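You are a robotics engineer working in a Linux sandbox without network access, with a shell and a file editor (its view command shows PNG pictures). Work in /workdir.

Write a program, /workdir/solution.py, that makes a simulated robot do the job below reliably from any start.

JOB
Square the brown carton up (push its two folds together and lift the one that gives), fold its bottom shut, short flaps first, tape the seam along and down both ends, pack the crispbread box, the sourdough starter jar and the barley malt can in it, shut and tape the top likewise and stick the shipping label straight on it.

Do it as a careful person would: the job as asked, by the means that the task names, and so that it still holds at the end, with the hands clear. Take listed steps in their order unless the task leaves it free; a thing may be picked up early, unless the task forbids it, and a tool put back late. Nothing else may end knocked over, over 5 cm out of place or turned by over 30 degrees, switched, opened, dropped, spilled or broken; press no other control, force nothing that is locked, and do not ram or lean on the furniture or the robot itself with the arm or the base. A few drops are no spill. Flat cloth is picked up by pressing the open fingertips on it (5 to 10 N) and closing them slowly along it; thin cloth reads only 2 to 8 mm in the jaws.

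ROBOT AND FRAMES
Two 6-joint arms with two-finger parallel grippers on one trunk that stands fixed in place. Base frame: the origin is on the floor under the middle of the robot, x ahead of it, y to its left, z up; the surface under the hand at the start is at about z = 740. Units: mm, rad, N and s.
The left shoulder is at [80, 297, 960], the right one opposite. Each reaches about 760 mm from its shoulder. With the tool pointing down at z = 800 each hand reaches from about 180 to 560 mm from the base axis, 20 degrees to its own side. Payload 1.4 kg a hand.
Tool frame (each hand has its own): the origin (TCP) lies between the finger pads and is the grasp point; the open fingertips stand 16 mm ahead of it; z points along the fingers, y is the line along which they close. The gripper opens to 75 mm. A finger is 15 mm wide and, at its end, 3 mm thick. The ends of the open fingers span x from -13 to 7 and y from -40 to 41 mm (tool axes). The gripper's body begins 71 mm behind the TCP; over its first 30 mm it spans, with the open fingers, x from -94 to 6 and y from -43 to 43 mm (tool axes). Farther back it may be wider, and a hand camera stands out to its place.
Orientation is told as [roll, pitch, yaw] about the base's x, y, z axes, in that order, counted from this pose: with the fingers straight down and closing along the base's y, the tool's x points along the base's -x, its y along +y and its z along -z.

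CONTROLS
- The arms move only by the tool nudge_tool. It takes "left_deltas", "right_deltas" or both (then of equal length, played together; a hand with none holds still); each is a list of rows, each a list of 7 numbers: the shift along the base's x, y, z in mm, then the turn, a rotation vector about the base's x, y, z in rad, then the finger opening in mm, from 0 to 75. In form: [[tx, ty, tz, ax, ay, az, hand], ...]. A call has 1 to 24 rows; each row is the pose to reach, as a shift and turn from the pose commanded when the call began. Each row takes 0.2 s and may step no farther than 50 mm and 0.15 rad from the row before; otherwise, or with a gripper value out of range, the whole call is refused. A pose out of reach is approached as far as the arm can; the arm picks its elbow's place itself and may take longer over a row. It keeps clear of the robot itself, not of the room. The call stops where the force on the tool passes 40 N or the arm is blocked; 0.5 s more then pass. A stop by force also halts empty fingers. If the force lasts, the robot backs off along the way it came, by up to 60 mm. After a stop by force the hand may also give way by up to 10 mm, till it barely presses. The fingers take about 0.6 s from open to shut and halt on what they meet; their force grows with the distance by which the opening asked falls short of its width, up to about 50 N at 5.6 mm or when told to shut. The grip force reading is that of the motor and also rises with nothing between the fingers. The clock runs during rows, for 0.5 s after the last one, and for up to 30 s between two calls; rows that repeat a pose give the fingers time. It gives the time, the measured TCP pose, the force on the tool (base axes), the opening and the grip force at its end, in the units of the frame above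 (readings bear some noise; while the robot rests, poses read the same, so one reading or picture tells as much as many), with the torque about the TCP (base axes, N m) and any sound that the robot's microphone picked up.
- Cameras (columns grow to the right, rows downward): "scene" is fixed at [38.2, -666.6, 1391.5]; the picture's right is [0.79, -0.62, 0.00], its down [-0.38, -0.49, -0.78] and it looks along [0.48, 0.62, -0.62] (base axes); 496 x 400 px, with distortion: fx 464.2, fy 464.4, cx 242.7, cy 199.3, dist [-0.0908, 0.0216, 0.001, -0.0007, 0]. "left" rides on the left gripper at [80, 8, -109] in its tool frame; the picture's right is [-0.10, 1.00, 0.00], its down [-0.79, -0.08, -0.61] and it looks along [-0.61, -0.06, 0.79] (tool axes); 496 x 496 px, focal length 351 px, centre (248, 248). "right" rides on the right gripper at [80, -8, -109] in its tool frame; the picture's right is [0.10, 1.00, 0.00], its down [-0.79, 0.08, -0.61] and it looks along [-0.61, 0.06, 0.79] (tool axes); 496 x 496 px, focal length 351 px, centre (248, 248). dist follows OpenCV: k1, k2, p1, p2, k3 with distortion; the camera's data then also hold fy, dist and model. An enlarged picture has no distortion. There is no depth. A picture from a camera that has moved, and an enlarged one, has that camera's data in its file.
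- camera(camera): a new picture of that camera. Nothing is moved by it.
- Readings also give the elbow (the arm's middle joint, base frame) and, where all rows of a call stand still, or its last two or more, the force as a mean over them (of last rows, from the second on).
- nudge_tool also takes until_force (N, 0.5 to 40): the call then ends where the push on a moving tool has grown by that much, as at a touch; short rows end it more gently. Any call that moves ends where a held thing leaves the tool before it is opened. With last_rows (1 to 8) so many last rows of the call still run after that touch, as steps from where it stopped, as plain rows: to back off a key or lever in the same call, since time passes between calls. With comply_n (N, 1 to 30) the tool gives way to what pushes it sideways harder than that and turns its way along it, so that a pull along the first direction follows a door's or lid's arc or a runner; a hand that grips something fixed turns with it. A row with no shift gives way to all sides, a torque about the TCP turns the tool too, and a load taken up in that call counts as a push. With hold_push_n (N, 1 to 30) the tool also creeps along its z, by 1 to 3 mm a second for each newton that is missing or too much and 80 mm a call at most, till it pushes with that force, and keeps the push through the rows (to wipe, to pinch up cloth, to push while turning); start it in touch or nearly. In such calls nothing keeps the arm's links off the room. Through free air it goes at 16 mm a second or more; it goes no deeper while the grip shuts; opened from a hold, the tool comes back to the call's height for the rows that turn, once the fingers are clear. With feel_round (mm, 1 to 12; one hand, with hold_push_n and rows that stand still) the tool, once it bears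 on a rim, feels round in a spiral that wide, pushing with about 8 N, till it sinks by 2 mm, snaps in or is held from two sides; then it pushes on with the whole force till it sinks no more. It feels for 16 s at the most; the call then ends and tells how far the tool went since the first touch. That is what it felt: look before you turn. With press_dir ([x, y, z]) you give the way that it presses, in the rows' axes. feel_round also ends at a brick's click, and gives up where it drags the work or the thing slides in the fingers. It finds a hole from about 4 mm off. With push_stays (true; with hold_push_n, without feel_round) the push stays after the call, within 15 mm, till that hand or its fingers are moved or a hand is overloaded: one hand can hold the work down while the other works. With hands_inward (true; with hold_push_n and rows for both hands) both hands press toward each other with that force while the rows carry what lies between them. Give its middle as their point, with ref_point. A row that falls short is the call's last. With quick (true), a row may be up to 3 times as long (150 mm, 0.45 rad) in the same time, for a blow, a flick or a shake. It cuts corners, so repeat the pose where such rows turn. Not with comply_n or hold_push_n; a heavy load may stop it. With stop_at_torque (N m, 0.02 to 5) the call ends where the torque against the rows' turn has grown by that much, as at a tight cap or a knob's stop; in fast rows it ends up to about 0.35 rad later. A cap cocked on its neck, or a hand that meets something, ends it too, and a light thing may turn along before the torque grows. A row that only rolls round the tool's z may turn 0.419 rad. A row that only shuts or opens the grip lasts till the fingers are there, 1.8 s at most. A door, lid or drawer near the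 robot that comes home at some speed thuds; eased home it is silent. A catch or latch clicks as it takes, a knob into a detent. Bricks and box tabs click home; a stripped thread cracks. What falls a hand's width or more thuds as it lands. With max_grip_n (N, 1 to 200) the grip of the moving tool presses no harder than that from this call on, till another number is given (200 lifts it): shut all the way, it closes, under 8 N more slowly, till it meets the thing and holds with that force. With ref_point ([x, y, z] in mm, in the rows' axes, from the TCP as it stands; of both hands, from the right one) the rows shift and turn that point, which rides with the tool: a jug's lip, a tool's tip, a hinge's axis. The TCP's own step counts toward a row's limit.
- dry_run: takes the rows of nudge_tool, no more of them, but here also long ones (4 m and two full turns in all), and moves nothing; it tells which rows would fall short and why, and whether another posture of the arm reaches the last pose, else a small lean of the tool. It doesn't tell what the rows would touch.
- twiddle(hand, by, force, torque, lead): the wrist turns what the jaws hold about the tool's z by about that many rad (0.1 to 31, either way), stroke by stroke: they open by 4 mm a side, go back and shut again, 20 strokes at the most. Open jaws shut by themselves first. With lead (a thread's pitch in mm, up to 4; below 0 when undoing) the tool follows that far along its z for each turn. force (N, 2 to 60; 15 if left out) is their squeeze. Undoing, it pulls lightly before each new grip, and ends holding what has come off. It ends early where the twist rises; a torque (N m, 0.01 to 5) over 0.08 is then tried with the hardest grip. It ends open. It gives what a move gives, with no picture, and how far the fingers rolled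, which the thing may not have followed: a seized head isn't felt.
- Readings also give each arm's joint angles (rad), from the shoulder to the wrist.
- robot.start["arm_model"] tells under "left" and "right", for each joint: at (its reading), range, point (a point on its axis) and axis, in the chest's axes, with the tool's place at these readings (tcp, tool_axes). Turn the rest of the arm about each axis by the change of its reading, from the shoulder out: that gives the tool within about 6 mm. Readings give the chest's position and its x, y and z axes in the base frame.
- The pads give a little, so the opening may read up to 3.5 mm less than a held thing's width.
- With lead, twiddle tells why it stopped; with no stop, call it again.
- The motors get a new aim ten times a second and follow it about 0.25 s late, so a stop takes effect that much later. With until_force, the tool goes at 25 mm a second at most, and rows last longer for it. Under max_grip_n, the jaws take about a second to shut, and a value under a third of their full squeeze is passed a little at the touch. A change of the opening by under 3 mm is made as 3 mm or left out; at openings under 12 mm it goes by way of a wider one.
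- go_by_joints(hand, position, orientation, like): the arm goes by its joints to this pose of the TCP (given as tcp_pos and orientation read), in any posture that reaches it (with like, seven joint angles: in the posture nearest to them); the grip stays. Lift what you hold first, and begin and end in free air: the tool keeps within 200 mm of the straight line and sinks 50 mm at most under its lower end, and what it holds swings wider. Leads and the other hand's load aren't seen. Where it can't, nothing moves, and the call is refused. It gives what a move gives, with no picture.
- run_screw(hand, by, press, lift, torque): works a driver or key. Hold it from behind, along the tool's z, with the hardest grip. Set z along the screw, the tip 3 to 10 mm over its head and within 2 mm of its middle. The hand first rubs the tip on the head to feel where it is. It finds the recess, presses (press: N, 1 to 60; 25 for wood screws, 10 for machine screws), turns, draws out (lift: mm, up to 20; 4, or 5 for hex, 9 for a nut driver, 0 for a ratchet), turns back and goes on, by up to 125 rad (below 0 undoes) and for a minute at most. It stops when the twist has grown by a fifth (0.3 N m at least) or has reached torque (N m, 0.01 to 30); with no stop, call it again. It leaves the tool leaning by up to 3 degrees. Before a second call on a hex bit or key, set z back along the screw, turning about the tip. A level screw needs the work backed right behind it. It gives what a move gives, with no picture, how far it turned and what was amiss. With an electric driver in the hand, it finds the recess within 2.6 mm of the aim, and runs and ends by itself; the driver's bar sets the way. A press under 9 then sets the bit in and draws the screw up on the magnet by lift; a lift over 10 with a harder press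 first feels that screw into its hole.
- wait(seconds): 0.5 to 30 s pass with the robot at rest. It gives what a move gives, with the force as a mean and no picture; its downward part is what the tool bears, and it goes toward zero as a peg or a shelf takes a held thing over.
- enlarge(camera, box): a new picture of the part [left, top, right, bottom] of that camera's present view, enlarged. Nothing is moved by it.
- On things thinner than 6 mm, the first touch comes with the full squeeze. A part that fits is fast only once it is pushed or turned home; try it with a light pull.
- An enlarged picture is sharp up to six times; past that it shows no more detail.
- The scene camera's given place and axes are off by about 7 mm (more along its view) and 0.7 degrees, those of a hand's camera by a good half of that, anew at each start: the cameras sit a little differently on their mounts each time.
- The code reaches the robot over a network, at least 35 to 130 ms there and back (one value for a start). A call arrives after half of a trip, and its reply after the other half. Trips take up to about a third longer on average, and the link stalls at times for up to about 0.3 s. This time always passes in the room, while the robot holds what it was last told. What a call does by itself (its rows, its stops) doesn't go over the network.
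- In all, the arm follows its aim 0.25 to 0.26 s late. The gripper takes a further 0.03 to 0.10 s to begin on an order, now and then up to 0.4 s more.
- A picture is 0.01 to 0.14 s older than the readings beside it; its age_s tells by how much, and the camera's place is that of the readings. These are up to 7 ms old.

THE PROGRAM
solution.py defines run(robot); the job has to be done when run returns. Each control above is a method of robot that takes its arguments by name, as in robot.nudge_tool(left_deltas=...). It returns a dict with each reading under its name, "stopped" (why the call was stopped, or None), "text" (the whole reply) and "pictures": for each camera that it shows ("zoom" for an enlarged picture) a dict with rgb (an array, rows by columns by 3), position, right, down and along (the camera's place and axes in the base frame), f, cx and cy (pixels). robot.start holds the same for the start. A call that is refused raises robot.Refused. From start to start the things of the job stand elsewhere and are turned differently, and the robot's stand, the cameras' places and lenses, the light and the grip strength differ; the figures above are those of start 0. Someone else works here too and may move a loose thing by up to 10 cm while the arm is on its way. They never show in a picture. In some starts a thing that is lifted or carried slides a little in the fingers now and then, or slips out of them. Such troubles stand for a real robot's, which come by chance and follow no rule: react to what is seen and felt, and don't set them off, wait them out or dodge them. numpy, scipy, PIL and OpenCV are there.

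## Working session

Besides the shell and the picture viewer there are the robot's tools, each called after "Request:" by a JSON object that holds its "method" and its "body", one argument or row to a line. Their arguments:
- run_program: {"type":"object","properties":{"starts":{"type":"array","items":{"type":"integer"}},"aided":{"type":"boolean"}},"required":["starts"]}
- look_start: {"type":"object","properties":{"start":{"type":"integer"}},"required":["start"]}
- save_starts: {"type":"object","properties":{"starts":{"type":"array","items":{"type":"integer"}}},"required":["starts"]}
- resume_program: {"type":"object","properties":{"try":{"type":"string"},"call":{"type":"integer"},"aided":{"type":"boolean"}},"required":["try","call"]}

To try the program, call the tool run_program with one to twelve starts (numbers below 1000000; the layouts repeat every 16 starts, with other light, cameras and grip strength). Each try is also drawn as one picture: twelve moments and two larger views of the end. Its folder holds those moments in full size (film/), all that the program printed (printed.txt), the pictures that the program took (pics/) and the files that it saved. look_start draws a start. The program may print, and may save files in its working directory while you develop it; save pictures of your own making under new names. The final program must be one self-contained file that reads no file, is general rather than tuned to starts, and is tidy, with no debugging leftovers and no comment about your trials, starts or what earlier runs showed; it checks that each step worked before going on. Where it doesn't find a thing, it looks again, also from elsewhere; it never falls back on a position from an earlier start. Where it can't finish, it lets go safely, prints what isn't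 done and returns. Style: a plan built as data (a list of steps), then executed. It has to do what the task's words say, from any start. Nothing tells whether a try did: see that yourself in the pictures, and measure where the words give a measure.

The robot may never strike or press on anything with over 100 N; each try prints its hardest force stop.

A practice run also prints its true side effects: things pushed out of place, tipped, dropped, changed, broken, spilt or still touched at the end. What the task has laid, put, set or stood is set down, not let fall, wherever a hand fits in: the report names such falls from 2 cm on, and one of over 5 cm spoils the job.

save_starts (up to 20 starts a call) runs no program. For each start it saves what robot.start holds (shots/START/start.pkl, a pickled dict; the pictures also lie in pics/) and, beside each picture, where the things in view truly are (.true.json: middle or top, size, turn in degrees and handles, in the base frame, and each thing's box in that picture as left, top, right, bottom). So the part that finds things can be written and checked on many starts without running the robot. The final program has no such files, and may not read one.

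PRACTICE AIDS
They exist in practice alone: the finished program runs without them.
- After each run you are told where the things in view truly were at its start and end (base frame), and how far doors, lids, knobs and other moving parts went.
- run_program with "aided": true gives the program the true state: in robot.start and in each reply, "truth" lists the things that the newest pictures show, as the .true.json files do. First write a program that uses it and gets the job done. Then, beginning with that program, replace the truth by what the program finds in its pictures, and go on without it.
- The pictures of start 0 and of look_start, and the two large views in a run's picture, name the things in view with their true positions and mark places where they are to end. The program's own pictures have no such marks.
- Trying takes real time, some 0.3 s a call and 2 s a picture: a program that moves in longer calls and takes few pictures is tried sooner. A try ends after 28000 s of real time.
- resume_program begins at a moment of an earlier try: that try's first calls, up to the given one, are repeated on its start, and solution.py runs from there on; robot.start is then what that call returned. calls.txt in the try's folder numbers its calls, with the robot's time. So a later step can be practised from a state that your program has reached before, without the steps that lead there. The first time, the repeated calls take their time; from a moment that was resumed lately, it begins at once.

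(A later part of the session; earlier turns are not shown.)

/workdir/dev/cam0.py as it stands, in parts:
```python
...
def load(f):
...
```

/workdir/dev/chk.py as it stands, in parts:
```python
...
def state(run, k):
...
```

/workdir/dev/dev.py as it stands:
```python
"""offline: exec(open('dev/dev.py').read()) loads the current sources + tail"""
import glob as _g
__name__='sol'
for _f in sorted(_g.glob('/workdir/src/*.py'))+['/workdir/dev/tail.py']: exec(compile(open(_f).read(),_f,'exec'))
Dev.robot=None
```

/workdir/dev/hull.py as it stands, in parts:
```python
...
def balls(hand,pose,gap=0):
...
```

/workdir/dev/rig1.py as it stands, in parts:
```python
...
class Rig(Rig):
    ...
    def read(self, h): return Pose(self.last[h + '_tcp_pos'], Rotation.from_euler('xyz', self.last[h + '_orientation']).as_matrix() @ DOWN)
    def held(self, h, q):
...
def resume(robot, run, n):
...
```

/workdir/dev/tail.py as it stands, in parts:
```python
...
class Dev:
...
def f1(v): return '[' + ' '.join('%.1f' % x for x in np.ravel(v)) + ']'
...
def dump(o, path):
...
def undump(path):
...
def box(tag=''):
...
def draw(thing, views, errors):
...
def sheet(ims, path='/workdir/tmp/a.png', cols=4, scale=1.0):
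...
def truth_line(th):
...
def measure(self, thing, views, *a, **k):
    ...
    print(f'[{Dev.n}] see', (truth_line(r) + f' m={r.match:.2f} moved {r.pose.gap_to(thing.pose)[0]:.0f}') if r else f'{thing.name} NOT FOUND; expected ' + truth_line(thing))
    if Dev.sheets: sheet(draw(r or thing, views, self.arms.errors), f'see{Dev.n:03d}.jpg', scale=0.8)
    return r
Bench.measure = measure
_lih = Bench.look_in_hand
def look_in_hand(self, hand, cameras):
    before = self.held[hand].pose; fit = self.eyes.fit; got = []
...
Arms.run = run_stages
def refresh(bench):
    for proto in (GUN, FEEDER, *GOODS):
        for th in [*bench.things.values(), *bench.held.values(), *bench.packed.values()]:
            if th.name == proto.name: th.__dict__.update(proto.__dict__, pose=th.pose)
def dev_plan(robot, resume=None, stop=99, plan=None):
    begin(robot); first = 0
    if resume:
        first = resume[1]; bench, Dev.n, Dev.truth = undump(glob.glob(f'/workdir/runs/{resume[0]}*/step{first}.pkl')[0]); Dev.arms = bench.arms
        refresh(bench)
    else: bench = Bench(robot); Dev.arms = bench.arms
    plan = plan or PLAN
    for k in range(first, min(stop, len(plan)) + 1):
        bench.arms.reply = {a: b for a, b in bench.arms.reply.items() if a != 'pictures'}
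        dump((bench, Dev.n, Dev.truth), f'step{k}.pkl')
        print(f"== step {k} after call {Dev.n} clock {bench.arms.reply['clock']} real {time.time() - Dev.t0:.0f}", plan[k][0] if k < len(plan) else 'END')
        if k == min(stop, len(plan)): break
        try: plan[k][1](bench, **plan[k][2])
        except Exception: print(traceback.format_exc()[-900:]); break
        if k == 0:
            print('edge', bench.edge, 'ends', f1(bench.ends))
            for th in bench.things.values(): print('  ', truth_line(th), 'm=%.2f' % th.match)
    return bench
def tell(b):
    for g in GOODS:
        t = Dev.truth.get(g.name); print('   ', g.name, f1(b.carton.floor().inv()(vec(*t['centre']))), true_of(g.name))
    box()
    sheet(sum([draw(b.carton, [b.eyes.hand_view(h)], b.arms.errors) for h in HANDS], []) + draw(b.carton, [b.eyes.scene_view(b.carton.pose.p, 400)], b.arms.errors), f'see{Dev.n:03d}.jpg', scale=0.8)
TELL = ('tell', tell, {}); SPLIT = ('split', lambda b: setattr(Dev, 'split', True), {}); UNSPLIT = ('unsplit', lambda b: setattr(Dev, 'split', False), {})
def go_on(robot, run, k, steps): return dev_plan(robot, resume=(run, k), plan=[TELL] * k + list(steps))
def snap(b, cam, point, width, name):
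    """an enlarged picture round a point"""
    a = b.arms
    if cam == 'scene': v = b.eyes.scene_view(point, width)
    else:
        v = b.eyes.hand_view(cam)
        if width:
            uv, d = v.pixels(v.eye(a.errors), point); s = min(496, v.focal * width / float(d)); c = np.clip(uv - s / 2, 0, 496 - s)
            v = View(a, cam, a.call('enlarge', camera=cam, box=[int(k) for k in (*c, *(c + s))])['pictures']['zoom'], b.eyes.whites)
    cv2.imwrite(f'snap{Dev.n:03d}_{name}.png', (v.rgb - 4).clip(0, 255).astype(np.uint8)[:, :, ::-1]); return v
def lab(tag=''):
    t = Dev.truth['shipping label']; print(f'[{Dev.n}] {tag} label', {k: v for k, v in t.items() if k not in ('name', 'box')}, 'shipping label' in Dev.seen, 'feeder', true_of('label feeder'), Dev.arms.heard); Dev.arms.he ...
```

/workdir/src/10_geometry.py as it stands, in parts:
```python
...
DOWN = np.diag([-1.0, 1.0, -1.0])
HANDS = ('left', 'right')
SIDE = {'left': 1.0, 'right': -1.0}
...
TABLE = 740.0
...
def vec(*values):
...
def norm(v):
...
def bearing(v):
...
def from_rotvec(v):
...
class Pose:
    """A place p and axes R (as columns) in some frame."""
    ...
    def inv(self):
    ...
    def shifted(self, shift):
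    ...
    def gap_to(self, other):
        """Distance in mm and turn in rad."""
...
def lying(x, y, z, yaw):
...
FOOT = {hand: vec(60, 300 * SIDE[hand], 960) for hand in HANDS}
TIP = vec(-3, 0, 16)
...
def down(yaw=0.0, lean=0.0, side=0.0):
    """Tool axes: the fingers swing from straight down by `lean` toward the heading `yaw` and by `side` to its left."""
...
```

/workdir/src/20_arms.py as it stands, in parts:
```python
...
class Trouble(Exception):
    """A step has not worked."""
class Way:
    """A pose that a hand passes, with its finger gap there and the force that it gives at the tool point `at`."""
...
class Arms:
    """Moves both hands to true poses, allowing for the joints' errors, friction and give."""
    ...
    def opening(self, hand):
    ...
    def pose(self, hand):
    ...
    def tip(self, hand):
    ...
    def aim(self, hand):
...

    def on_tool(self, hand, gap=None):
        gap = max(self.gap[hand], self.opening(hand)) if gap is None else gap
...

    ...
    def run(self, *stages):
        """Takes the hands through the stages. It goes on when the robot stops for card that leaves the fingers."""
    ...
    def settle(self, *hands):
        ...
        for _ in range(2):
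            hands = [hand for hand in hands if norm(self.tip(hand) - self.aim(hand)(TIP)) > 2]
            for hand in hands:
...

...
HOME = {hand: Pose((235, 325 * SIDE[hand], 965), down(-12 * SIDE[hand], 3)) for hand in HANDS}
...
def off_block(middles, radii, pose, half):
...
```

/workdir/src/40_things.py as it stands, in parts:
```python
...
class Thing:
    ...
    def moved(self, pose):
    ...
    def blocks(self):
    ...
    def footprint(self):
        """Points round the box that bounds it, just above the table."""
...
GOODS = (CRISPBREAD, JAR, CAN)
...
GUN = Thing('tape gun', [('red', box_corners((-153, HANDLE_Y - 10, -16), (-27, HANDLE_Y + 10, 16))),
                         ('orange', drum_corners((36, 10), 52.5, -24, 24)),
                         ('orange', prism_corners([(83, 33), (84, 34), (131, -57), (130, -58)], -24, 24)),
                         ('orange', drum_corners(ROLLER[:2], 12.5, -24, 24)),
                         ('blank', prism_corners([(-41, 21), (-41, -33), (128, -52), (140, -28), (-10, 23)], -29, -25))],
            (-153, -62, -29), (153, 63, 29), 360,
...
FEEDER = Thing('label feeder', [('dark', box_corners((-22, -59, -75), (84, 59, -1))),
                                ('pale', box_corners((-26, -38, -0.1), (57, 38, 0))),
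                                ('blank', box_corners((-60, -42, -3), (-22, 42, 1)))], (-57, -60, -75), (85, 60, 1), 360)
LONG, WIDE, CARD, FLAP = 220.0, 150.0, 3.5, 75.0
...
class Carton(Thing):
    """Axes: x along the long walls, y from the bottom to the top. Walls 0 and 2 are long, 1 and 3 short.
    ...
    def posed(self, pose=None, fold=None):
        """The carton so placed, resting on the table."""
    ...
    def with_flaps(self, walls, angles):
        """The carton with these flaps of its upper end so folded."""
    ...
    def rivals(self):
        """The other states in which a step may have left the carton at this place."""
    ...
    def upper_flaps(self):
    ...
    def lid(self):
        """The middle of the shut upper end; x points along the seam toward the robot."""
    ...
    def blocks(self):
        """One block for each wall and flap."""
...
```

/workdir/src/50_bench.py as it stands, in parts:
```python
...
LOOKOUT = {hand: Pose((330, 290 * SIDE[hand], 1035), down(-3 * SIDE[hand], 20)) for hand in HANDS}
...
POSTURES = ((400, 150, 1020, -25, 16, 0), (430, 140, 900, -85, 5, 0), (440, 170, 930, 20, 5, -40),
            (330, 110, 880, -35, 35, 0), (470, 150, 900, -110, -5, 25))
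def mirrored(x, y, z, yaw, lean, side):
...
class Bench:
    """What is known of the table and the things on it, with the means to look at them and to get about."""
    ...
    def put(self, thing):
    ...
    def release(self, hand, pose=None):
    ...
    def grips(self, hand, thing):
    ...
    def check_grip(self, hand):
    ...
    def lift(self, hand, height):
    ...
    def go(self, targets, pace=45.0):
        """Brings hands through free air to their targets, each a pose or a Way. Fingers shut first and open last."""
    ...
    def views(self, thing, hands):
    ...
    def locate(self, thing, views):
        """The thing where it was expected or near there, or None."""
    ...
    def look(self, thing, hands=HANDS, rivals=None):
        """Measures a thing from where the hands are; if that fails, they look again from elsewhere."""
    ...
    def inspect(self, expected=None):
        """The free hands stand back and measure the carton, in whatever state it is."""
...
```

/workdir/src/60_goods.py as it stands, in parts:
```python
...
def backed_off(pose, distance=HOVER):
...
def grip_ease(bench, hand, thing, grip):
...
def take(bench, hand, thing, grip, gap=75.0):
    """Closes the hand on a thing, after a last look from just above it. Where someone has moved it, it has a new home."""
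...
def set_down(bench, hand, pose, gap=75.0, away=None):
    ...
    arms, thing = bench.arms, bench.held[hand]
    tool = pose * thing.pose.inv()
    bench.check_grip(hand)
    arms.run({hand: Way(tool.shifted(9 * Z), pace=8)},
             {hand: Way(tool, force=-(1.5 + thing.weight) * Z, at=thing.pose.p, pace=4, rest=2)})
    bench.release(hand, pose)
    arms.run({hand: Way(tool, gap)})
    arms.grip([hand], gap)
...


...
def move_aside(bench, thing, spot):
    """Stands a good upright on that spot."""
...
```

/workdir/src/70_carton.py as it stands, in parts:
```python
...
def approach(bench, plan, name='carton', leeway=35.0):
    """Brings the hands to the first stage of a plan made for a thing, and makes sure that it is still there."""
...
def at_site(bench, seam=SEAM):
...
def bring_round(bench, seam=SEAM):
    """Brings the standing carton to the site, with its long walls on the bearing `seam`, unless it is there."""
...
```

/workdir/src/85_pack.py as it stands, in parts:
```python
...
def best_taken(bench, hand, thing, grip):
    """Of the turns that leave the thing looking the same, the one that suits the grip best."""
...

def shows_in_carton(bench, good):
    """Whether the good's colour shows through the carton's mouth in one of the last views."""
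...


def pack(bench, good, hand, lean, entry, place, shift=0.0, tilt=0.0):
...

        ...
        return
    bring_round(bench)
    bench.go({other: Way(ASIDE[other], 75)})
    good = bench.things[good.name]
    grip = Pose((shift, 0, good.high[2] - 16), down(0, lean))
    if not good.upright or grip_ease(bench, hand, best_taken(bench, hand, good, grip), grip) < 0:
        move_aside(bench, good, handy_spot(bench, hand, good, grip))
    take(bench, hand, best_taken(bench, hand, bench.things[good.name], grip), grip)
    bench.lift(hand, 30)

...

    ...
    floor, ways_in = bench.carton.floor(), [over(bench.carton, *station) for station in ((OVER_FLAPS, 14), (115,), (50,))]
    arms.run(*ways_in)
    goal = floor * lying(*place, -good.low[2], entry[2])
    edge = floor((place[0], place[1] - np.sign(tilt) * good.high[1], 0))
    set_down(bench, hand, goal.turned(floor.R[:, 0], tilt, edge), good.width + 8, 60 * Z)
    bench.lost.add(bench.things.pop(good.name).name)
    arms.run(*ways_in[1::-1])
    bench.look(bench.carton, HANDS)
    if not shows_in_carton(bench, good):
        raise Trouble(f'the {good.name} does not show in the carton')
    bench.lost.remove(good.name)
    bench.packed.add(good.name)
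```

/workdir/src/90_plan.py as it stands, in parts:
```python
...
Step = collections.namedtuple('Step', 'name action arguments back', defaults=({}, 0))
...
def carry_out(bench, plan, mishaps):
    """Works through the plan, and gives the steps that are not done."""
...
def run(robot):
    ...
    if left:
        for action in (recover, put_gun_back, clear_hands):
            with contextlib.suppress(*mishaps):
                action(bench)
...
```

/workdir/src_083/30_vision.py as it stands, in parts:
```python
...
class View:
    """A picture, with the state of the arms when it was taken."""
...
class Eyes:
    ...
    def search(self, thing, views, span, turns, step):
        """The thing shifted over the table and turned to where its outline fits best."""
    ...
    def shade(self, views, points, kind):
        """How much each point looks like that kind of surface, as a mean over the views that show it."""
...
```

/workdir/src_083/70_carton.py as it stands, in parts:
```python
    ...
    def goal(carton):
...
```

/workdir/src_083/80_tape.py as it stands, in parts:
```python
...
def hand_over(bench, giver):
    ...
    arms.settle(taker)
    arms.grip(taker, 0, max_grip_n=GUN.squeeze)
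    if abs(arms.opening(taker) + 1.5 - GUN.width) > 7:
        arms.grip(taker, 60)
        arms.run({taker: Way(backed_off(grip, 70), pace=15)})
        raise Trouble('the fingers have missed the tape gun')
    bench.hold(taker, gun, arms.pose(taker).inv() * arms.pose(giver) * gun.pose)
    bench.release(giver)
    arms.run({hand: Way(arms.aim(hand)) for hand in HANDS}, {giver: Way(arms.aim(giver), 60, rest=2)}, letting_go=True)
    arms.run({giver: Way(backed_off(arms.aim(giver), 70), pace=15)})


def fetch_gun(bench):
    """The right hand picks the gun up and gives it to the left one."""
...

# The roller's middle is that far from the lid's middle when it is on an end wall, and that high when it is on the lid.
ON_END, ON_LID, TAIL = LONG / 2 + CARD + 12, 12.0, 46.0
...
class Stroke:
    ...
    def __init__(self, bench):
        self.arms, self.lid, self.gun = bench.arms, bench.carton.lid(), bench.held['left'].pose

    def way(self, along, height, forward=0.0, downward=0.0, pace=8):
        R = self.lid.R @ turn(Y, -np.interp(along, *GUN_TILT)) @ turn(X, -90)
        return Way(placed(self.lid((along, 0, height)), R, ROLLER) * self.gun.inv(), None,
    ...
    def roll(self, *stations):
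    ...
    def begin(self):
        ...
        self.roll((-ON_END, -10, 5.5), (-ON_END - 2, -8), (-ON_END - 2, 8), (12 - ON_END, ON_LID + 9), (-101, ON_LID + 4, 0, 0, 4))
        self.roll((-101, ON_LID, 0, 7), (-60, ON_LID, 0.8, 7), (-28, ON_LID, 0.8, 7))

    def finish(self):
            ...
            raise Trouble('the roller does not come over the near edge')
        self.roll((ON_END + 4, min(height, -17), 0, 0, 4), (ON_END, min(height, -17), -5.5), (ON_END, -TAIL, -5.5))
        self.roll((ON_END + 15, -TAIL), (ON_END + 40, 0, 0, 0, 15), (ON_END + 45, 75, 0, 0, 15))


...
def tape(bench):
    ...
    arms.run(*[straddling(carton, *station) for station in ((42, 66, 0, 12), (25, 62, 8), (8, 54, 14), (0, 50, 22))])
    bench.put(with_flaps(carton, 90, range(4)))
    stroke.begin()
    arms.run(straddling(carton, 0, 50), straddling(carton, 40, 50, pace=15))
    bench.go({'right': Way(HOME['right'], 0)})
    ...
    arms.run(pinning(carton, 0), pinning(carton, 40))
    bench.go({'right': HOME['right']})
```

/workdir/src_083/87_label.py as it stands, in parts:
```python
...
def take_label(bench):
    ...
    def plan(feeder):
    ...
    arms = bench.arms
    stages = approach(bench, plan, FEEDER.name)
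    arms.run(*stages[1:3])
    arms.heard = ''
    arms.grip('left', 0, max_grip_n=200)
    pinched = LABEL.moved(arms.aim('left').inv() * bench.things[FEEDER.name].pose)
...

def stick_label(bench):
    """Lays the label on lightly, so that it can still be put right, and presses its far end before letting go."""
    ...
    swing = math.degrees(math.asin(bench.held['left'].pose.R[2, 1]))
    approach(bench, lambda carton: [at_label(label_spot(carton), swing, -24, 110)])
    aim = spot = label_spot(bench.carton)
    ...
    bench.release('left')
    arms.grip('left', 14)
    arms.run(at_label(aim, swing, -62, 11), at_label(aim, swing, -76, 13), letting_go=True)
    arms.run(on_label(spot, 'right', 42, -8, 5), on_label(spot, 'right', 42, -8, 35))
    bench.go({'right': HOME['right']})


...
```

```bash
cd /workdir; python3 - <<'E'
def sub(f, a, b, n=1):
    s=open(f).read(); assert s.count(a)>=1, (f,a); assert n==0 or s.count(a)==n, (f,a,s.count(a)); open(f,'w').write(s.replace(a,b))
P='src/85_pack.py'
sub(P,'''def shows_in_carton(''','''def handy_spot(bench, hand, good, grip):
    """A free spot near the good where it is easy to take with that grip."""
    others = bench.blocks([good.name])[1:]

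    def merit(spot):
        stood = good.moved(lying(*spot, bearing(spot - FOOT[hand])))
        room = min(off_block(stood.pose(good.balls[:, :3]), good.balls[:, 3], *part) for part in others)
        return min(room - 15, grip_ease(bench, hand, stood, grip), 25.0) - 0.03 * norm(spot - good.pose.p)

    return max((vec(x, y, TABLE - good.low[2]) for x in np.arange(bench.edge + 65, 580, 30)
                for y in np.arange(bench.ends[0] + 25, bench.ends[1] - 20, 30) if y * SIDE[hand] > 150), key=merit)


def shows_in_carton(''')
sub(P,'''    good = bench.things[good.name]
    grip = Pose((shift, 0, good.high[2] - 16), down(0, lean))
    if not good.upright or grip_ease(bench, hand, best_taken(bench, hand, good, grip), grip) < 0:
        move_aside(bench, good, handy_spot(bench, hand, good, grip))
    take(bench, hand, best_taken(bench, hand, bench.things[good.name], grip), grip)
''','''    grip = Pose((shift, 0, bench.things[good.name].high[2] - 16), down(0, lean))
    for moves_left in (2, 1, 0):
        good = best_taken(bench, hand, bench.things[good.name], grip)
        if not moves_left or good.upright and grip_ease(bench, hand, good, grip) > 0:
            break
        move_aside(bench, good, handy_spot(bench, hand, good, grip))
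    take(bench, hand, good, grip)
''')
sub(P,'''    arms.run(*ways_in)
    goal''','''    arms.run(*ways_in)
    if arms.miss(hand) > 20:
        raise Trouble(f'the {good.name} does not go in')
    goal''')
sub(P,'''    bench.lost.add(bench.things.pop(good.name).name)
    arms.run(*ways_in[1::-1])
    bench.look(bench.carton, HANDS)
    if not shows_in_carton(bench, good):
        raise Trouble(f'the {good.name} does not show in the carton')
    bench.lost.remove(good.name)
    bench.packed.add(good.name)
''','''    bench.packed.add(bench.things.pop(good.name).name)
    arms.run(*ways_in[1::-1])
''')
A='src/20_arms.py'
sub(A,'''    def on_tool(self''','''    def miss(self, hand):
        return norm(self.tip(hand) - self.aim(hand)(TIP))

    def on_tool(self''')
sub(A,'if norm(self.tip(hand) - self.aim(hand)(TIP)) > 2]','if self.miss(hand) > 2]')
G='src/60_goods.py'
sub(G,'''    bench.release(hand, pose)
''','''    if arms.tip(hand)[2] > arms.aim(hand)(TIP)[2] + 25:
        raise Trouble(f'the {thing.name} does not go down')
    bench.check_grip(hand)
    bench.release(hand, pose)
''')
sub(G,'''    tool = pose * thing.pose.inv()
    bench.check_grip(hand)
''','''    tool = pose * thing.pose.inv()
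''')
T='src/80_tape.py'
sub(T,'''    arms.grip(taker, 0, max_grip_n=GUN.squeeze)
    if abs(arms.opening(taker) + 1.5 - GUN.width) > 7:
        arms.grip(taker, 60)
        arms.run({taker: Way(backed_off(grip, 70), pace=15)})
        raise''','''    arms.grip([taker], 0, GUN.width)
    if not bench.grips(taker, GUN):
        raise''')
sub(T,'''    arms.run({hand: Way(arms.aim(hand)) for hand in HANDS}, {giver: Way(arms.aim(giver), 60, rest=2)}, letting_go=True)
''','''    arms.run({hand: Way(arms.aim(hand)) for hand in HANDS})
    arms.grip([giver], 60)
''')
s=open(T).read(); i=s.index('def fetch_gun('); j=s.index("# The roller's middle")
s=s[:i]+'''def pick_gun(bench):
    bench.go({'left': HOME['left']})
    take(bench, 'right', bench.things[GUN.name], GUN_GRIP['right'], 60)
    bench.lift('right', 25)
    bench.look_in_hand('right', ['right'])


def put_gun_back(bench):
    def astray():
        shift, angle = bench.things[GUN.name].pose.gap_to(home)
        return shift > 25 or angle > 0.25

    if 'left' in bench.held:
        hand_over(bench, 'left')
        bench.go({'left': HOME['left']})
    home = bench.homes[GUN.name]
    if not bench.held and astray():
        pick_gun(bench)
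    if bench.held:
        bench.go({'right': home.shifted(30 * Z) * bench.held['right'].pose.inv()}, pace=25)
        bench.go({'right': home.shifted(30 * Z) * bench.look_in_hand('right', ['right']).pose.inv()})
        set_down(bench, 'right', home, 60)
        bench.look(bench.things[GUN.name], ['right'])
    if astray():
        raise Trouble('the tape gun is not back in its place')


def fetch_gun(bench):
    """The right hand picks the gun up and gives it to the left one, once the carton stands ready."""
    if not at_site(bench):
        put_gun_back(bench)
        bring_round(bench)
    if not bench.held:
        pick_gun(bench)
    if 'right' in bench.held:
        hand_over(bench, 'right')


'''+s[j:]
s=s.replace('''    bench.put(with_flaps(carton, 90, range(4)))
    stroke.begin()
''','''    if arms.tip('right')[2] > carton.lid().p[2] + 12:
        raise Trouble('the flaps do not shut')
    bench.put(carton.with_flaps(range(4), 90))
    arms.heard = ''
    stroke.begin()
''')
s=s.replace('''        self.roll((ON_END + 4, min(height, -17), 0, 0, 4), (ON_END, min(height, -17), -5.5), (ON_END, -TAIL, -5.5))
''','''        self.roll((ON_END + 4, min(height, -17), 0, 0, 4), (ON_END, min(height, -17), -5.5), (ON_END, -TAIL, -5.5))
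        self.torn = 'snap' in self.arms.heard
''')
s=s.replace('''bench.held['left'].pose

    def way(''','''bench.held['left'].pose
        self.torn = False

    def way(''')
s=s.replace('''        self.roll((-101, ON_LID, 0, 7), (-60''','''        if 'rip' not in self.arms.heard:
            raise Trouble('the tape does not take on the far end')
        self.roll((-101, ON_LID, 0, 7), (-60''')
s+='''    if stroke.torn:
        raise Trouble('the tape has torn on the way')


def check_tape(bench):
    """The flaps stay shut, and tape shows all along the seam and down the near end."""
    carton = bench.inspect()
    strip = [(along, 1) for along in range(-100, 101, 10)] + [(LONG / 2 + CARD, -drop) for drop in (15, 25, 35)]
    spots = carton.lid()(np.array([[(along, across, height) for across in (-12, -6, 6, 12)] for along, height in strip]))
    shades = [np.nan_to_num(bench.eyes.shade([view], spots, 'orange')).mean(1) for view in bench.sights]
    if carton.upper_flaps.min() < 80 or np.sum(np.max(shades, 0) < 0.5) > 2:
        raise Trouble('the seam is not taped from end to end')
'''
open(T,'w').write(s)
L='src/87_label.py'
sub(L,'''    stages = approach(bench, plan, FEEDER.name)
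''','''    bring_round(bench)
    bench.go({'right': HOME['right']})
    stages = approach(bench, plan, FEEDER.name, math.inf)
''')
sub(L,"arms.grip('left', 0, max_grip_n=200)","arms.grip(['left'], 0)")
sub(L,', letting_go=True)',')',0)
sub(L,'def stick_label(','def lay_label(')
sub(L,'''        bench.go({'right': HOME['right']})
        take_label(bench)
    swing''','''        return
    swing''')
sub(L,'''[at_label(label_spot(carton), swing, -24, 110)])''','''[at_label(label_spot(carton), swing, -24, 110)], leeway=math.inf)''')
sub(L,"arms.grip('left', 14)","arms.grip(['left'], 14)")
sub(L,'''    arms.run(on_label(spot, 'right', 42, -8, 5), on_label(spot, 'right', 42, -8, 35))
    bench.go({'right': HOME['right']})
''','''    arms.run(on_label(spot, 'right', 42, -8, 5), on_label(spot, 'right', 42, -8, 35))
''')
sub('src/90_plan.py','''        for action in (recover, put_gun_back, clear_hands):
''','''        holds_gun = GUN.name in bench.homes and LABEL.name not in [thing.name for thing in bench.held.values()]
        for action in (recover, *[put_gun_back] * holds_gun, clear_hands):
''')
sub('src/90_plan.py','holds_gun','can_tidy',0)

# ---- dev tail
D='dev/tail.py'
s=open(D).read()
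i=s.index('def refresh(bench):'); j=s.index('def tell(b):')
s=s[:i]+'''def refresh(bench):
    for proto in (GUN, FEEDER, *GOODS):
        for th in [*bench.things.values(), *bench.held.values()]:
            if th.name == proto.name and np.allclose(th.high, proto.high) and th.period == proto.period: th.__dict__.update(proto.__dict__, pose=th.pose)
    if not hasattr(bench, 'homes'):
        bench.homes = {GUN.name: bench.gun_home}; bench.lost = set(); bench.packed = set(bench.packed); bench.sights = []; bench.landing = None
def dev_plan(robot, resume=None, stop=99, plan=None, first=None):
    """resume=(run, pickle name); first = plan index to begin at"""
    begin(robot); plan = list(plan or PLAN); first = first or 0
    if resume:
        bench, Dev.n, Dev.truth = undump(glob.glob(f'/workdir/runs/{resume[0]}*/step{resume[1]}.pkl')[0]); Dev.arms = bench.arms
        refresh(bench)
        if not first and plan == list(PLAN): first = int(str(resume[1]).split('_')[0])
    else: bench = Bench(robot); Dev.arms = bench.arms
    began, times = [], collections.Counter()
    def mark(k, name):
        bench.arms.reply = {a: b for a, b in bench.arms.reply.items() if a != 'pictures'}
        sights, bench.sights = bench.sights, []
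        dump((bench, Dev.n, Dev.truth), f'step{k}{"_%d" % times[k] if times[k] else ""}.pkl'); times[k] += 1; bench.sights = sights
        print(f"== step {k} after call {Dev.n} clock {bench.arms.reply['clock']} real {time.time() - Dev.t0:.0f}", name)
    def wrapped(k, step):
        def action(b, **kw):
            if k < first and not began: return
            began.append(k); mark(k, step.name)
            try: step.action(b, **kw)
            except Exception as e:
                print('TROUBLE', k, repr(e)[:150], ' < '.join(f'{f.name}:{f.lineno}' for f in traceback.extract_tb(e.__traceback__)[:0:-1])); box(); raise
            if step.action is survey:
                print('edge', bench.edge, 'ends', f1(bench.ends))
                for th in bench.things.values(): print('  ', truth_line(th), 'm=%.2f' % th.match)
        return step._replace(action=action)
    try: left = carry_out(bench, [wrapped(k, s) for k, s in enumerate(plan[:stop])], (Trouble, robot.Refused, ValueError))
    except Exception: print('Error', traceback.format_exc()[-900:]); left = ['crash']
    mark(min(stop, len(plan)) if not left else 99, 'END' + (' FAILED' if left else ''))
    return bench
_recover = recover
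def recover(bench):
    print(f'== recover after call {Dev.n}'); _recover(bench); print('   recovered; held', {h: t.name for h, t in bench.held.items()}, 'packed', bench.packed)
_check_tape = check_tape
def tape_log(bench):
    carton = bench.carton
    strip = [(along, 1) for along in range(-100, 101, 20)] + [(LONG / 2 + CARD, -drop) for drop in (15, 25, 35)]
    for name, acr in (('on', (-12, -6, 6, 12)), ('off', (-55, -48, 48, 55))):
        spots = carton.lid()(np.array([[(along, across, height) for across in acr] for along, height in strip]))
        for v in bench.sights: print('   tape', name, v.camera, (100 * np.nan_to_num(bench.eyes.shade([v], spots, 'orange')).mean(1)).astype(int))
def check_tape(bench):
    try: _check_tape(bench)
    except Trouble as e:
        print('TROUBLE (ignored)', e)
    tape_log(bench)
PLAN = [s._replace(action=check_tape) if s.action is _check_tape else s for s in PLAN]
_set_down = set_down
def set_down(bench, hand, pose, *a, **k):
    th = bench.held[hand]; _set_down(bench, hand, pose, *a, **k)
'''+s[j:]
s=s.replace("""TELL = ('tell', tell, {}); SPLIT = ('split', lambda b: setattr(Dev, 'split', True), {}); UNSPLIT = ('unsplit', lambda b: setattr(Dev, 'split', False), {})
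def go_on(robot, run, k, steps): return dev_plan(robot, resume=(run, k), plan=[TELL] * k + list(steps))""","""TELL = Step('tell', tell); SPLIT = Step('split', lambda b: setattr(Dev, 'split', True)); UNSPLIT = Step('unsplit', lambda b: setattr(Dev, 'split', False))
def go_on(robot, run, k, steps): return dev_plan(robot, resume=(run, k), plan=[TELL] * 50 + list(steps), first=50)""")
s=s.replace("""_set_down = set_down
def set_down(bench, hand, pose, *a, **k):
    th = bench.held[hand]; _set_down(bench, hand, pose, *a, **k)
""","")
s=s.replace("""    if Dev.sheets: sheet(draw(r or thing, views, self.arms.errors), f'see{Dev.n:03d}.jpg', scale=0.8)
    return r
Bench.measure""","""    if Dev.sheets: sheet(draw(r or thing, views, self.arms.errors), f'see{Dev.n:03d}.jpg', scale=0.8)
    for h, th in self.held.items():
        if th.name in Dev.seen: print('   held', truth_line(th.moved(self.arms.pose(h) * th.pose)), 'my tilt %.0f' % np.degrees(np.arccos((self.arms.pose(h) * th.pose).R[2, 2])))
    return r
Bench.measure""")
open(D,'w').write(s)
E
grep -n "letting_go\|max_grip\|gun_home\|squeeze\b\|still(\|with_flaps(carton\|LONG_REST\|SHORT_REST" src/*.py | cut -c1-140; cat dev/mock 2>/dev/null | head -60; python3 -m pyflakes --version 2>&1 | head -1
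```

```text
src/70_carton.py:155:def squeezing(half, point, line, lean, squeeze=0.0, weight=0.0, out=0.0, pace=12):
src/70_carton.py:158:                      -s * squeeze * heading(line) - weight * Z, pace=pace) for hand, s in SIDE.items()}
src/70_carton.py:186:    stages += [stage(level(arc(25), high), 90, -6, squeeze) for squeeze in (5, 3.5)]
src/70_carton.py:212:    def stage(pose, squeeze=0.0, out=0.0, above=0.0, pace=9):
src/70_carton.py:213:        return squeezing(WIDE / 2 + CARD, pose.p + (15 + above) * Z, leftward(pose.R @ Z), 30, squeeze, 0, out, pace)
#!/usr/bin/env python3
"""dry-run solution.py against an ideal robot (no vision)"""
import sys, os, pickle, re, json, glob, numpy as np
from scipy.spatial.transform import Rotation
G={'__name__':'sol'}; exec(compile(open('/workdir/solution.py').read(),'/workdir/solution.py','exec'),G); globals().update({k:v for k,v in G.items() if not k.startswith('__')})
start=pickle.load(open("/workdir/shots/4/start.pkl",'rb'))
class Robot:
    class Refused(Exception): pass
    def __init__(s):
        s.start=start; s.r=dict(start); s.t=0; s.pics=0; s.mock=True; s.sync(start)
    def sync(s,r): s.r.update({k:v for k,v in r.items() if k.startswith(('left','right'))}); s.c={h:Pose(r[h+'_tcp_pos'],Rotation.from_euler('xyz',r[h+'_orientation']).as_matrix()@DOWN) for h in SIDE}; s.s={h:np.zeros(6) for h in SIDE}
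    def out(s,**k):
        for h in SIDE:
            P=tool_at(h,joints_for(h,s.c[h])[0]-s.s[h]*FRICTION)
            s.r[h+'_tcp_pos']=list(P.p); s.r[h+'_orientation']=list(Rotation.from_matrix(P.R@DOWN).as_euler('xyz')); s.r[h+'_joint angles']=list(np.insert(joints_for(h,P)[0],2,0))
        return {**s.r,'stopped':None,'text':'','pictures':{**start['pictures'],'zoom':start['pictures']['scene']}}
    def nudge_tool(s,**k):
        for h in SIDE:
            rows=k.get(h+'_deltas')
            if rows:
                assert len(rows)<=24; c=s.c[h]; prev=c; s.pics+=1
                for r in rows:
                    P=Pose(c.p+r[:3],from_rotvec(r[3:6])@c.R); d=prev.gap_to(P); assert d[0]<=50 and d[1]<=0.15 and 0<=r[6]<=75,(d,r)
                    s.s[h]=np.clip(s.s[h]+(joints_for(h,P)[0]-joints_for(h,prev)[0])/FRICTION,-1,1); prev=P
                s.c[h]=P; s.r[h+'_finger_gap']=r[6]; n=len(rows)
        s.t+=0.2*n+0.6; return s.out()
    def enlarge(s,**k): s.pics+=1; return s.out()
    camera=enlarge
    def __getattr__(s,n): return lambda **k:s.out()
os.makedirs('/workdir/tmp/mock',exist_ok=True); os.chdir('/workdir/tmp/mock'); so=sys.stdout; r=Robot()
try: G['run'](r)
finally:
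    sys.stdout=so; print('mock: calls',G['Dev'].n,'pictures',r.pics,'sim s',round(r.t)); print(''.join(l for l in open('log.txt') if '!!' in l or '-v' in sys.argv),end='')
python3.13: No module named pyflakes
```

```bash
cd /workdir; grep -n "def layout" -A22 tmp/pk3.py | cut -c1-190 | head -40; cat > dev/dry.py <<'E'
"""dry.py LAYOUT [-v]: the whole plan against an ideal robot, without vision"""
import sys, json, glob, os
exec(open('/workdir/dev/dev.py').read())
S = int(sys.argv[1]); start = pickle.load(open(f'/workdir/shots/{S}/start.pkl', 'rb'))
class Robot:
    class Refused(Exception): pass
    def __init__(s):
        s.start = start; s.r = dict(start); s.t = 0; s.pics = 0
        s.c = {h: Pose(start[h + '_tcp_pos'], Rotation.from_euler('xyz', start[h + '_orientation']).as_matrix() @ DOWN) for h in SIDE}
    def out(s, text=''):
        for h in SIDE:
            P = s.c[h]; s.r[h + '_tcp_pos'] = list(P.p); s.r[h + '_orientation'] = list(Rotation.from_matrix(P.R @ DOWN).as_euler('xyz'))
        s.r['clock'] = round(s.t, 1)
        return {**s.r, 'stopped': None, 'text': text, 'pictures': {**start['pictures'], 'zoom': start['pictures']['scene']}}
    def nudge_tool(s, **k):
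        for h in SIDE:
            rows = k.get(h + '_deltas')
            if rows:
                assert len(rows) <= 24; c = s.c[h]; prev = c
                for r in rows:
                    P = Pose(c.p + r[:3], from_rotvec(r[3:6]) @ c.R); d = prev.gap_to(P); assert d[0] <= 50 and d[1] <= 0.15 and 0 <= r[6] <= 75, (d, r); prev = P
                s.c[h] = P; s.r[h + '_finger_gap'] = r[6]; n = len(rows)
        s.t += 0.2 * n + 0.6; Dev.arms.heard += 'rip '; return s.out()
    def enlarge(s, **k): s.pics += 1; return s.out()
    camera = enlarge
Dev.mock = True; Dev.sheets = False
Arms.pose = lambda self, hand: self.goal[hand].pose
def _m(self, thing, views, rivals=None):
    t = thing.moved(thing.pose); t.match = 0.9
    if rivals: rivals(t)
    return t
Bench.measure = _m; Bench.grips = lambda *a: True; Bench.look_in_hand = lambda self, hand, cameras: (self.views(self.held[hand], cameras), self.held[hand])[1]
PINCHED = 1.0; Arms.opening = lambda self, hand: max(0.3, self.gap[hand])
truth = {}
for f in glob.glob(f'/workdir/shots/{S}/pics/*.true.json'):
    d = json.load(open(f)); d = d['things'] if isinstance(d, dict) else d
    for t in d: truth[t['name']] = t
def fake_survey(b):
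    for poses in (LOOKOUT, HOME, *[mirrored(*p) for p in POSTURES], HOME): b.go({h: Way(p, 75) for h, p in poses.items()})
    src = sorted(glob.glob(f'/workdir/runs/*_start{S}/step1.pkl'))
    if src:
        keep = Dev.n; o = undump(src[-1])[0]; refresh(o); b.things, b.edge, b.ends, b.site, b.homes = o.things, o.edge, o.ends, o.site, o.homes
        c = b.things['carton']; b.things['carton'] = Carton().posed(c.pose, c.fold)
    else: raise SystemExit('no survey for this layout')
os.makedirs('/workdir/tmp/mock', exist_ok=True); os.chdir('/workdir/tmp/mock'); so = sys.stdout; r = Robot(); t0 = time.process_time()
try: dev_plan(r, plan=[Step('survey', fake_survey)] + PLAN[1:])
finally:
    sys.stdout = so; print('dry', S, 'calls', Dev.n, 'pictures', r.pics, 'sim s', round(r.t), 'cpu', round(time.process_time() - t0))
    print(''.join(l[:200].rstrip() + '\n' for l in open('log.txt') if re.search('!!|TROUBLE|Error|END|File|line', l) or '-v' in sys.argv and l.startswith('==')), end='')
E
ls runs/*/step1.pkl | tr '\n' ' '; python3 dev/dry.py 0 -v
```

```text
3:def layout(s):
4-    d={}
5-    for f in glob.glob(f'/workdir/shots/{s}/pics/*.true.json'):
6-        t=json.load(open(f))
7-        for x in (t if isinstance(t,list) else t.get('things',t)):
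8-            if 'centre' in x and 'goal' not in x['name']: d[x['name']]=x
9-    return d
10-def bench_for(s):
11-    d=layout(s); b=fake()
12-    for g in GOODS: b.put(g.moved(lying(*d[g.name]['centre'],d[g.name]['yaw'])))
13-    l=d['shipping label']; b.put(FEEDER.moved(lying(*l['centre'],l['yaw']+90)))
14-    b.gun_home=lying(650,-380,769,0)
15-    ys=np.concatenate([t.footprint()[:,1] for t in b.things.values()]); b.ends=(min(ys.min(),-440),ys.max()); b.edge=min(t.footprint()[:,0].min() for t in b.things.values())-30
16-    b.put(upright(32,450,34)); return b
17-if 1:
18-  for s in range(16):
19-    b=bench_for(s); out=[]
20-    for name,f,k in PLAN[-3:]:
21-        g=k['good']; grip=Pose((k.get('shift',0),0,g.high[2]-16),down(0,k['lean'])); t=best_taken(b,k['hand'],b.things[g.name],grip)
22-        out.append('%s %s yaw %4.0f ease %3.0f'%(g.name[:5],t.pose.p[:2].astype(int),t.pose.yaw,grip_ease(b,k['hand'],t,grip))); b.things.pop(g.name)
23-    print(s,*out,sep=' | ')
runs/038_start10/step1.pkl runs/038_start4/step1.pkl runs/039_start10/step1.pkl runs/041_start10/step1.pkl runs/041_start4/step1.pkl runs/083_start0/step1.pkl runs/083_start1/step1.pkl runs/083_start2/step1.pkl runs/083_start3/step1.pkl dry 0 calls 474 pictures 137 sim s 830 cpu 29
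== step 0 after call 0 clock 0.0 real 0 survey
== step 1 after call 9 clock 29.6 real 1 clear a place for the carton
== step 2 after call 36 clock 65.6 real 3 lay the carton ready
== step 3 after call 52 clock 87.2 real 5 square the carton up
== step 4 after call 71 clock 128.8 real 6 stand the carton bottom up
== step 5 after call 84 clock 153.4 real 6 fold the short bottom flaps
== step 6 after call 97 clock 173.4 real 7 fold the long bottom flaps
== step 7 after call 130 clock 221.0 real 9 fetch the tape gun for the bottom
== step 8 after call 154 clock 259.4 real 10 tape the bottom
== step 9 after call 191 clock 329.4 real 13 put the tape gun back after the bottom
== step 10 after call 216 clock 369.6 real 14 check the tape on the bottom
TROUBLE (ignored) the seam is not taped from end to end
== step 11 after call 220 clock 374.0 real 14 stand the carton upright
== step 12 after call 232 clock 399.2 real 15 pack the jar
== step 13 after call 261 clock 451.8 real 16 pack the can
== step 14 after call 277 clock 480.2 real 17 pack the crispbread
== step 15 after call 294 clock 510.8 real 18 fold the top flaps
== step 16 after call 333 clock 574.8 real 19 fetch the tape gun for the top
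== step 17 after call 357 clock 611.6 real 19 tape the top
== step 18 after call 393 clock 680.6 real 23 put the tape gun back after the top
== step 19 after call 418 clock 720.8 real 23 check the tape on the top
TROUBLE (ignored) the seam is not taped from end to end
== step 20 after call 422 clock 724.0 real 23 take the label
== step 21 after call 431 clock 741.2 real 24 lay the label on the carton
== step 22 after call 445 clock 766.4 real 24 press the label down
== step 23 after call 473 clock 826.8 real 28 clear the hands
== step 24 after call 474 clock 829.8 real 29 END
```

```bash
cd /workdir; python3 - <<'E'
s=open('dev/dry.py').read()
s=s.replace("""    else: raise SystemExit('no survey for this layout')
""","""    else:
        for g in GOODS: b.put(g.moved(lying(*truth[g.name]['centre'], truth[g.name]['yaw'])))
        l = truth['shipping label']; b.put(FEEDER.moved(lying(*l['centre'], l['yaw'] + 90)))
        g = truth.get('red tape gun') or print('Error: no gun') or dict(centre=(640, -380, 769), yaw=0); b.put(GUN.moved(lying(*g['centre'][:2], 769, g['yaw'])))
        x, y, yaw = FLATS[S]; b.put(Carton().posed(lying(x, y, 746, yaw)))
        feet = np.vstack([t.footprint() for t in b.things.values()]); b.ends = feet[:, 1].min(), feet[:, 1].max(); b.edge = float(np.clip(feet[:, 0].min() - 25, 210, 355))
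        b.site = vec(450, 0, TABLE); b.homes[GUN.name] = b.things[GUN.name].pose
FLATS = {0:(515,76,-87), 1:(429,75,-115), 2:(470,-18,-100), 3:(464,-20,-77), 4:(445,0,-90), 5:(419,16,-85), 6:(488,-128,-72), 7:(469,-65,-75), 8:(457,34,-50), 9:(495,0,-90), 10:(571,171,6), 11:(536,94,-26), 12:(451,-31,-157), 13:(407,51,-76), 14:(528,-110,-20), 15:(489,104,-83)}
""").replace("    for t in d: truth[t['name']] = t","    for t in d:\n        if 'centre' in t: truth[t['name']] = t")
s=s.replace("os.makedirs('/workdir/tmp/mock', exist_ok=True); os.chdir('/workdir/tmp/mock')","os.makedirs(f'/workdir/tmp/mock{S}', exist_ok=True); os.chdir(f'/workdir/tmp/mock{S}')")
s=s.replace("re.search('!!|TROUBLE|Error|END|File|line', l)","re.search('!!|TROUBLE [0-9]|Error|FAILED|File|line', l)")
open('dev/dry.py','w').write(s)
E
export OMP_NUM_THREADS=1 OPENBLAS_NUM_THREADS=1; seq 1 15 | xargs -P2 -I{} sh -c 'python3 dev/dry.py {} > tmp/dry{}.txt 2>&1'; for i in $(seq 1 15); do head -8 tmp/dry$i.txt; done
```

```text
dry 1 calls 462 pictures 133 sim s 819 cpu 28
dry 2 calls 469 pictures 137 sim s 828 cpu 29
dry 3 calls 456 pictures 133 sim s 810 cpu 26
dry 4 calls 454 pictures 133 sim s 802 cpu 26
dry 5 calls 472 pictures 137 sim s 836 cpu 27
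Error: no gun
dry 6 calls 59 pictures 21 sim s 99 cpu 6
Error: no gun
TROUBLE 1 Trouble('there is no room for the fingers at the barley malt can') take:40 < move_aside:85 < clear_place:130
TROUBLE 1 Trouble('there is no room for the fingers at the barley malt can') take:40 < move_aside:85 < clear_place:130
TROUBLE 1 Trouble('there is no room for the fingers at the barley malt can') take:40 < move_aside:85 < clear_place:130
TROUBLE 1 Trouble('there is no room for the fingers at the barley malt can') take:40 < move_aside:85 < clear_place:130
== step 99 after call 59 clock 98.8 real 6 END FAILED
dry 7 calls 486 pictures 141 sim s 843 cpu 26
Error: no gun
dry 8 calls 470 pictures 137 sim s 828 cpu 26
Error: no gun
dry 9 calls 484 pictures 141 sim s 838 cpu 26
Error: no gun
dry 10 calls 498 pictures 147 sim s 868 cpu 34
dry 11 calls 484 pictures 143 sim s 849 cpu 29
Error: no gun
dry 12 calls 485 pictures 143 sim s 851 cpu 34
Error: no gun
dry 13 calls 487 pictures 141 sim s 849 cpu 33
Error: no gun
dry 14 calls 483 pictures 143 sim s 846 cpu 30
dry 15 calls 474 pictures 137 sim s 834 cpu 35
Error: no gun
```

```bash
cd /workdir; cat >> dev/chk.py <<'E'
import json
from PIL import Image
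def views_at(run, k, n=3, back=0):
    """the bench at the start of step k and the last n pictures before it (arms must not have moved since)"""
    b = state(run, k); d = glob.glob(f'/workdir/runs/{run}*')[0]
    calls = [int(l.split()[0]) for l in open(d + '/calls.txt') if l.split()[-1] in ('camera', 'enlarge')]
    fs = [p for p in sorted(glob.glob(d + '/pics/*.png'), key=lambda p: int(os.path.basename(p).split('_')[0])) if not os.path.basename(p).startswith('000')]
    got = [f for c, f in zip(calls[::-1], fs[::-1]) if c <= Dev.n][:n][::-1]; out = []
    for f in got:
        j = json.load(open(f[:-4] + '.json')); j['rgb'] = np.array(Image.open(f).convert('RGB')); cam = f[:-4].split('_')[-1]
        out.append(View(b.arms, 'scene' if cam == 'zoom' else cam, j, b.eyes.whites))
    Dev.arms = b.arms; Dev.sheets = False
    return b, out
E
cat > tmp/rv.py <<'E'
exec(open('/workdir/dev/chk.py').read())
for run,k in (('083_start3',8),('083_start1',8),('083_start2',17),('083_start0',8),('083_start0',5),('083_start1',5),('083_start1',6),('083_start2',6),('083_start0',4),('083_start0',12),('083_start0',3)):
    b,v=views_at(run,k); c=b.carton; t=time.process_time()
    rs=[b.locate(r,v) for r in c.rivals()]
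    print(run,k,'was %.2f'%c.match,c.upper_flaps.round(),'cpu %.1f'%(time.process_time()-t)); box()
    print('   ',' '.join('%s:%.2f'%(','.join('%d'%x for x in r.upper_flaps) if r.standing else 'f%d'%r.fold,r.match) for r in sorted(filter(None,rs),key=lambda r:-r.match)[:6]))
E
python3 tmp/rv.py 2>&1 | cut -c1-220
```

```text
083_start3 8 was 0.59 [58. 95. 53. 95.] cpu 5.8
[134]  true - bbf=53? btf=4? lbf=90? rbf=91?
    -1,92,53,92:0.85 -1,52,1,0:0.69 0,52,-2,52:0.68 -1,92,2,0:0.67 -1,92,-2,52:0.67 -1,52,-2,92:0.67
083_start1 8 was 0.61 [64. 95. 53. 95.] cpu 6.9
[133]  true - bbf=53? btf=3? lbf=87? rbf=88?
    1,92,52,92:0.88 1,52,1,52:0.73 1,52,2,92:0.72 1,92,1,52:0.72 1,52,2,0:0.72 1,92,1,92:0.71
083_start2 17 was 0.74 [ 58. 100.  19. 100.] cpu 3.7
[334]  true - bbf=90? btf=18? fbf=90? lbf=90? ltf=88? rbf=90? rtf=84?
    -1,52,17,52:0.97 -1,92,18,52:0.96 -1,52,17,92:0.96 -1,92,18,92:0.96 -1,92,32,92:0.85 -1,92,18,0:0.84
083_start0 8 was 0.93 [51. 95. 54. 95.] cpu 8.0
[144]  true - bbf=53? fbf=50? lbf=91? rbf=90?
    51,92,54,92:0.92 51,92,10,92:0.79 6,92,54,92:0.71 92,92,91,92:0.64 5,52,0,0:0.63 6,52,10,92:0.60
083_start0 5 was 0.78 [0. 0. 0. 0.] cpu 4.3
[103]  true - 
    0,0,0,0:0.79 0,0,0,52:0.77 0,0,0,92:0.74 0,92,-1,0:0.74 50,92,-1,92:0.73 0,52,-1,0:0.73
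083_start1 5 was 0.74 [0. 0. 0. 0.] cpu 3.9
[92]  true - 
    0,0,0,52:0.74 0,0,0,0:0.73 0,0,0,92:0.72 51,92,0,92:0.70 0,92,0,0:0.67 -1,92,0,52:0.67
083_start1 6 was 0.77 [ 0. 95.  0. 95.] cpu 3.5
[104]  true - lbf=86? rbf=83?
    -1,52,-1,52:0.85 -1,52,-1,92:0.85 -1,92,-1,52:0.85 -1,92,-1,92:0.85 -1,52,-1,0:0.81 -1,92,-1,0:0.81
083_start2 6 was 0.82 [ 0. 95.  0. 95.] cpu 3.8
[114]  true - lbf=94? rbf=95?
    -1,92,-1,52:0.92 -1,92,-1,92:0.91 -1,92,-1,0:0.87 -1,52,-1,92:0.86 -1,52,-1,52:0.86 -1,52,-1,0:0.82
083_start0 4 was 0.86 [0. 0. 0. 0.] cpu 2.8
[90]  true - 
    f83:0.87
083_start0 12 was 0.87 [0. 0. 0. 0.] cpu 4.1
[239]  true - bbf=90? fbf=90? lbf=90? rbf=90?
    0,0,-2,0:0.87 0,92,-1,0:0.83 0,52,-1,0:0.81 0,0,-3,92:0.79 0,0,-3,52:0.76 0,92,-3,92:0.72
083_start0 3 was 1.00 [0. 0. 0. 0.] cpu 1.6
[71]  true - 
    f2:1.00 f2:1.00
```

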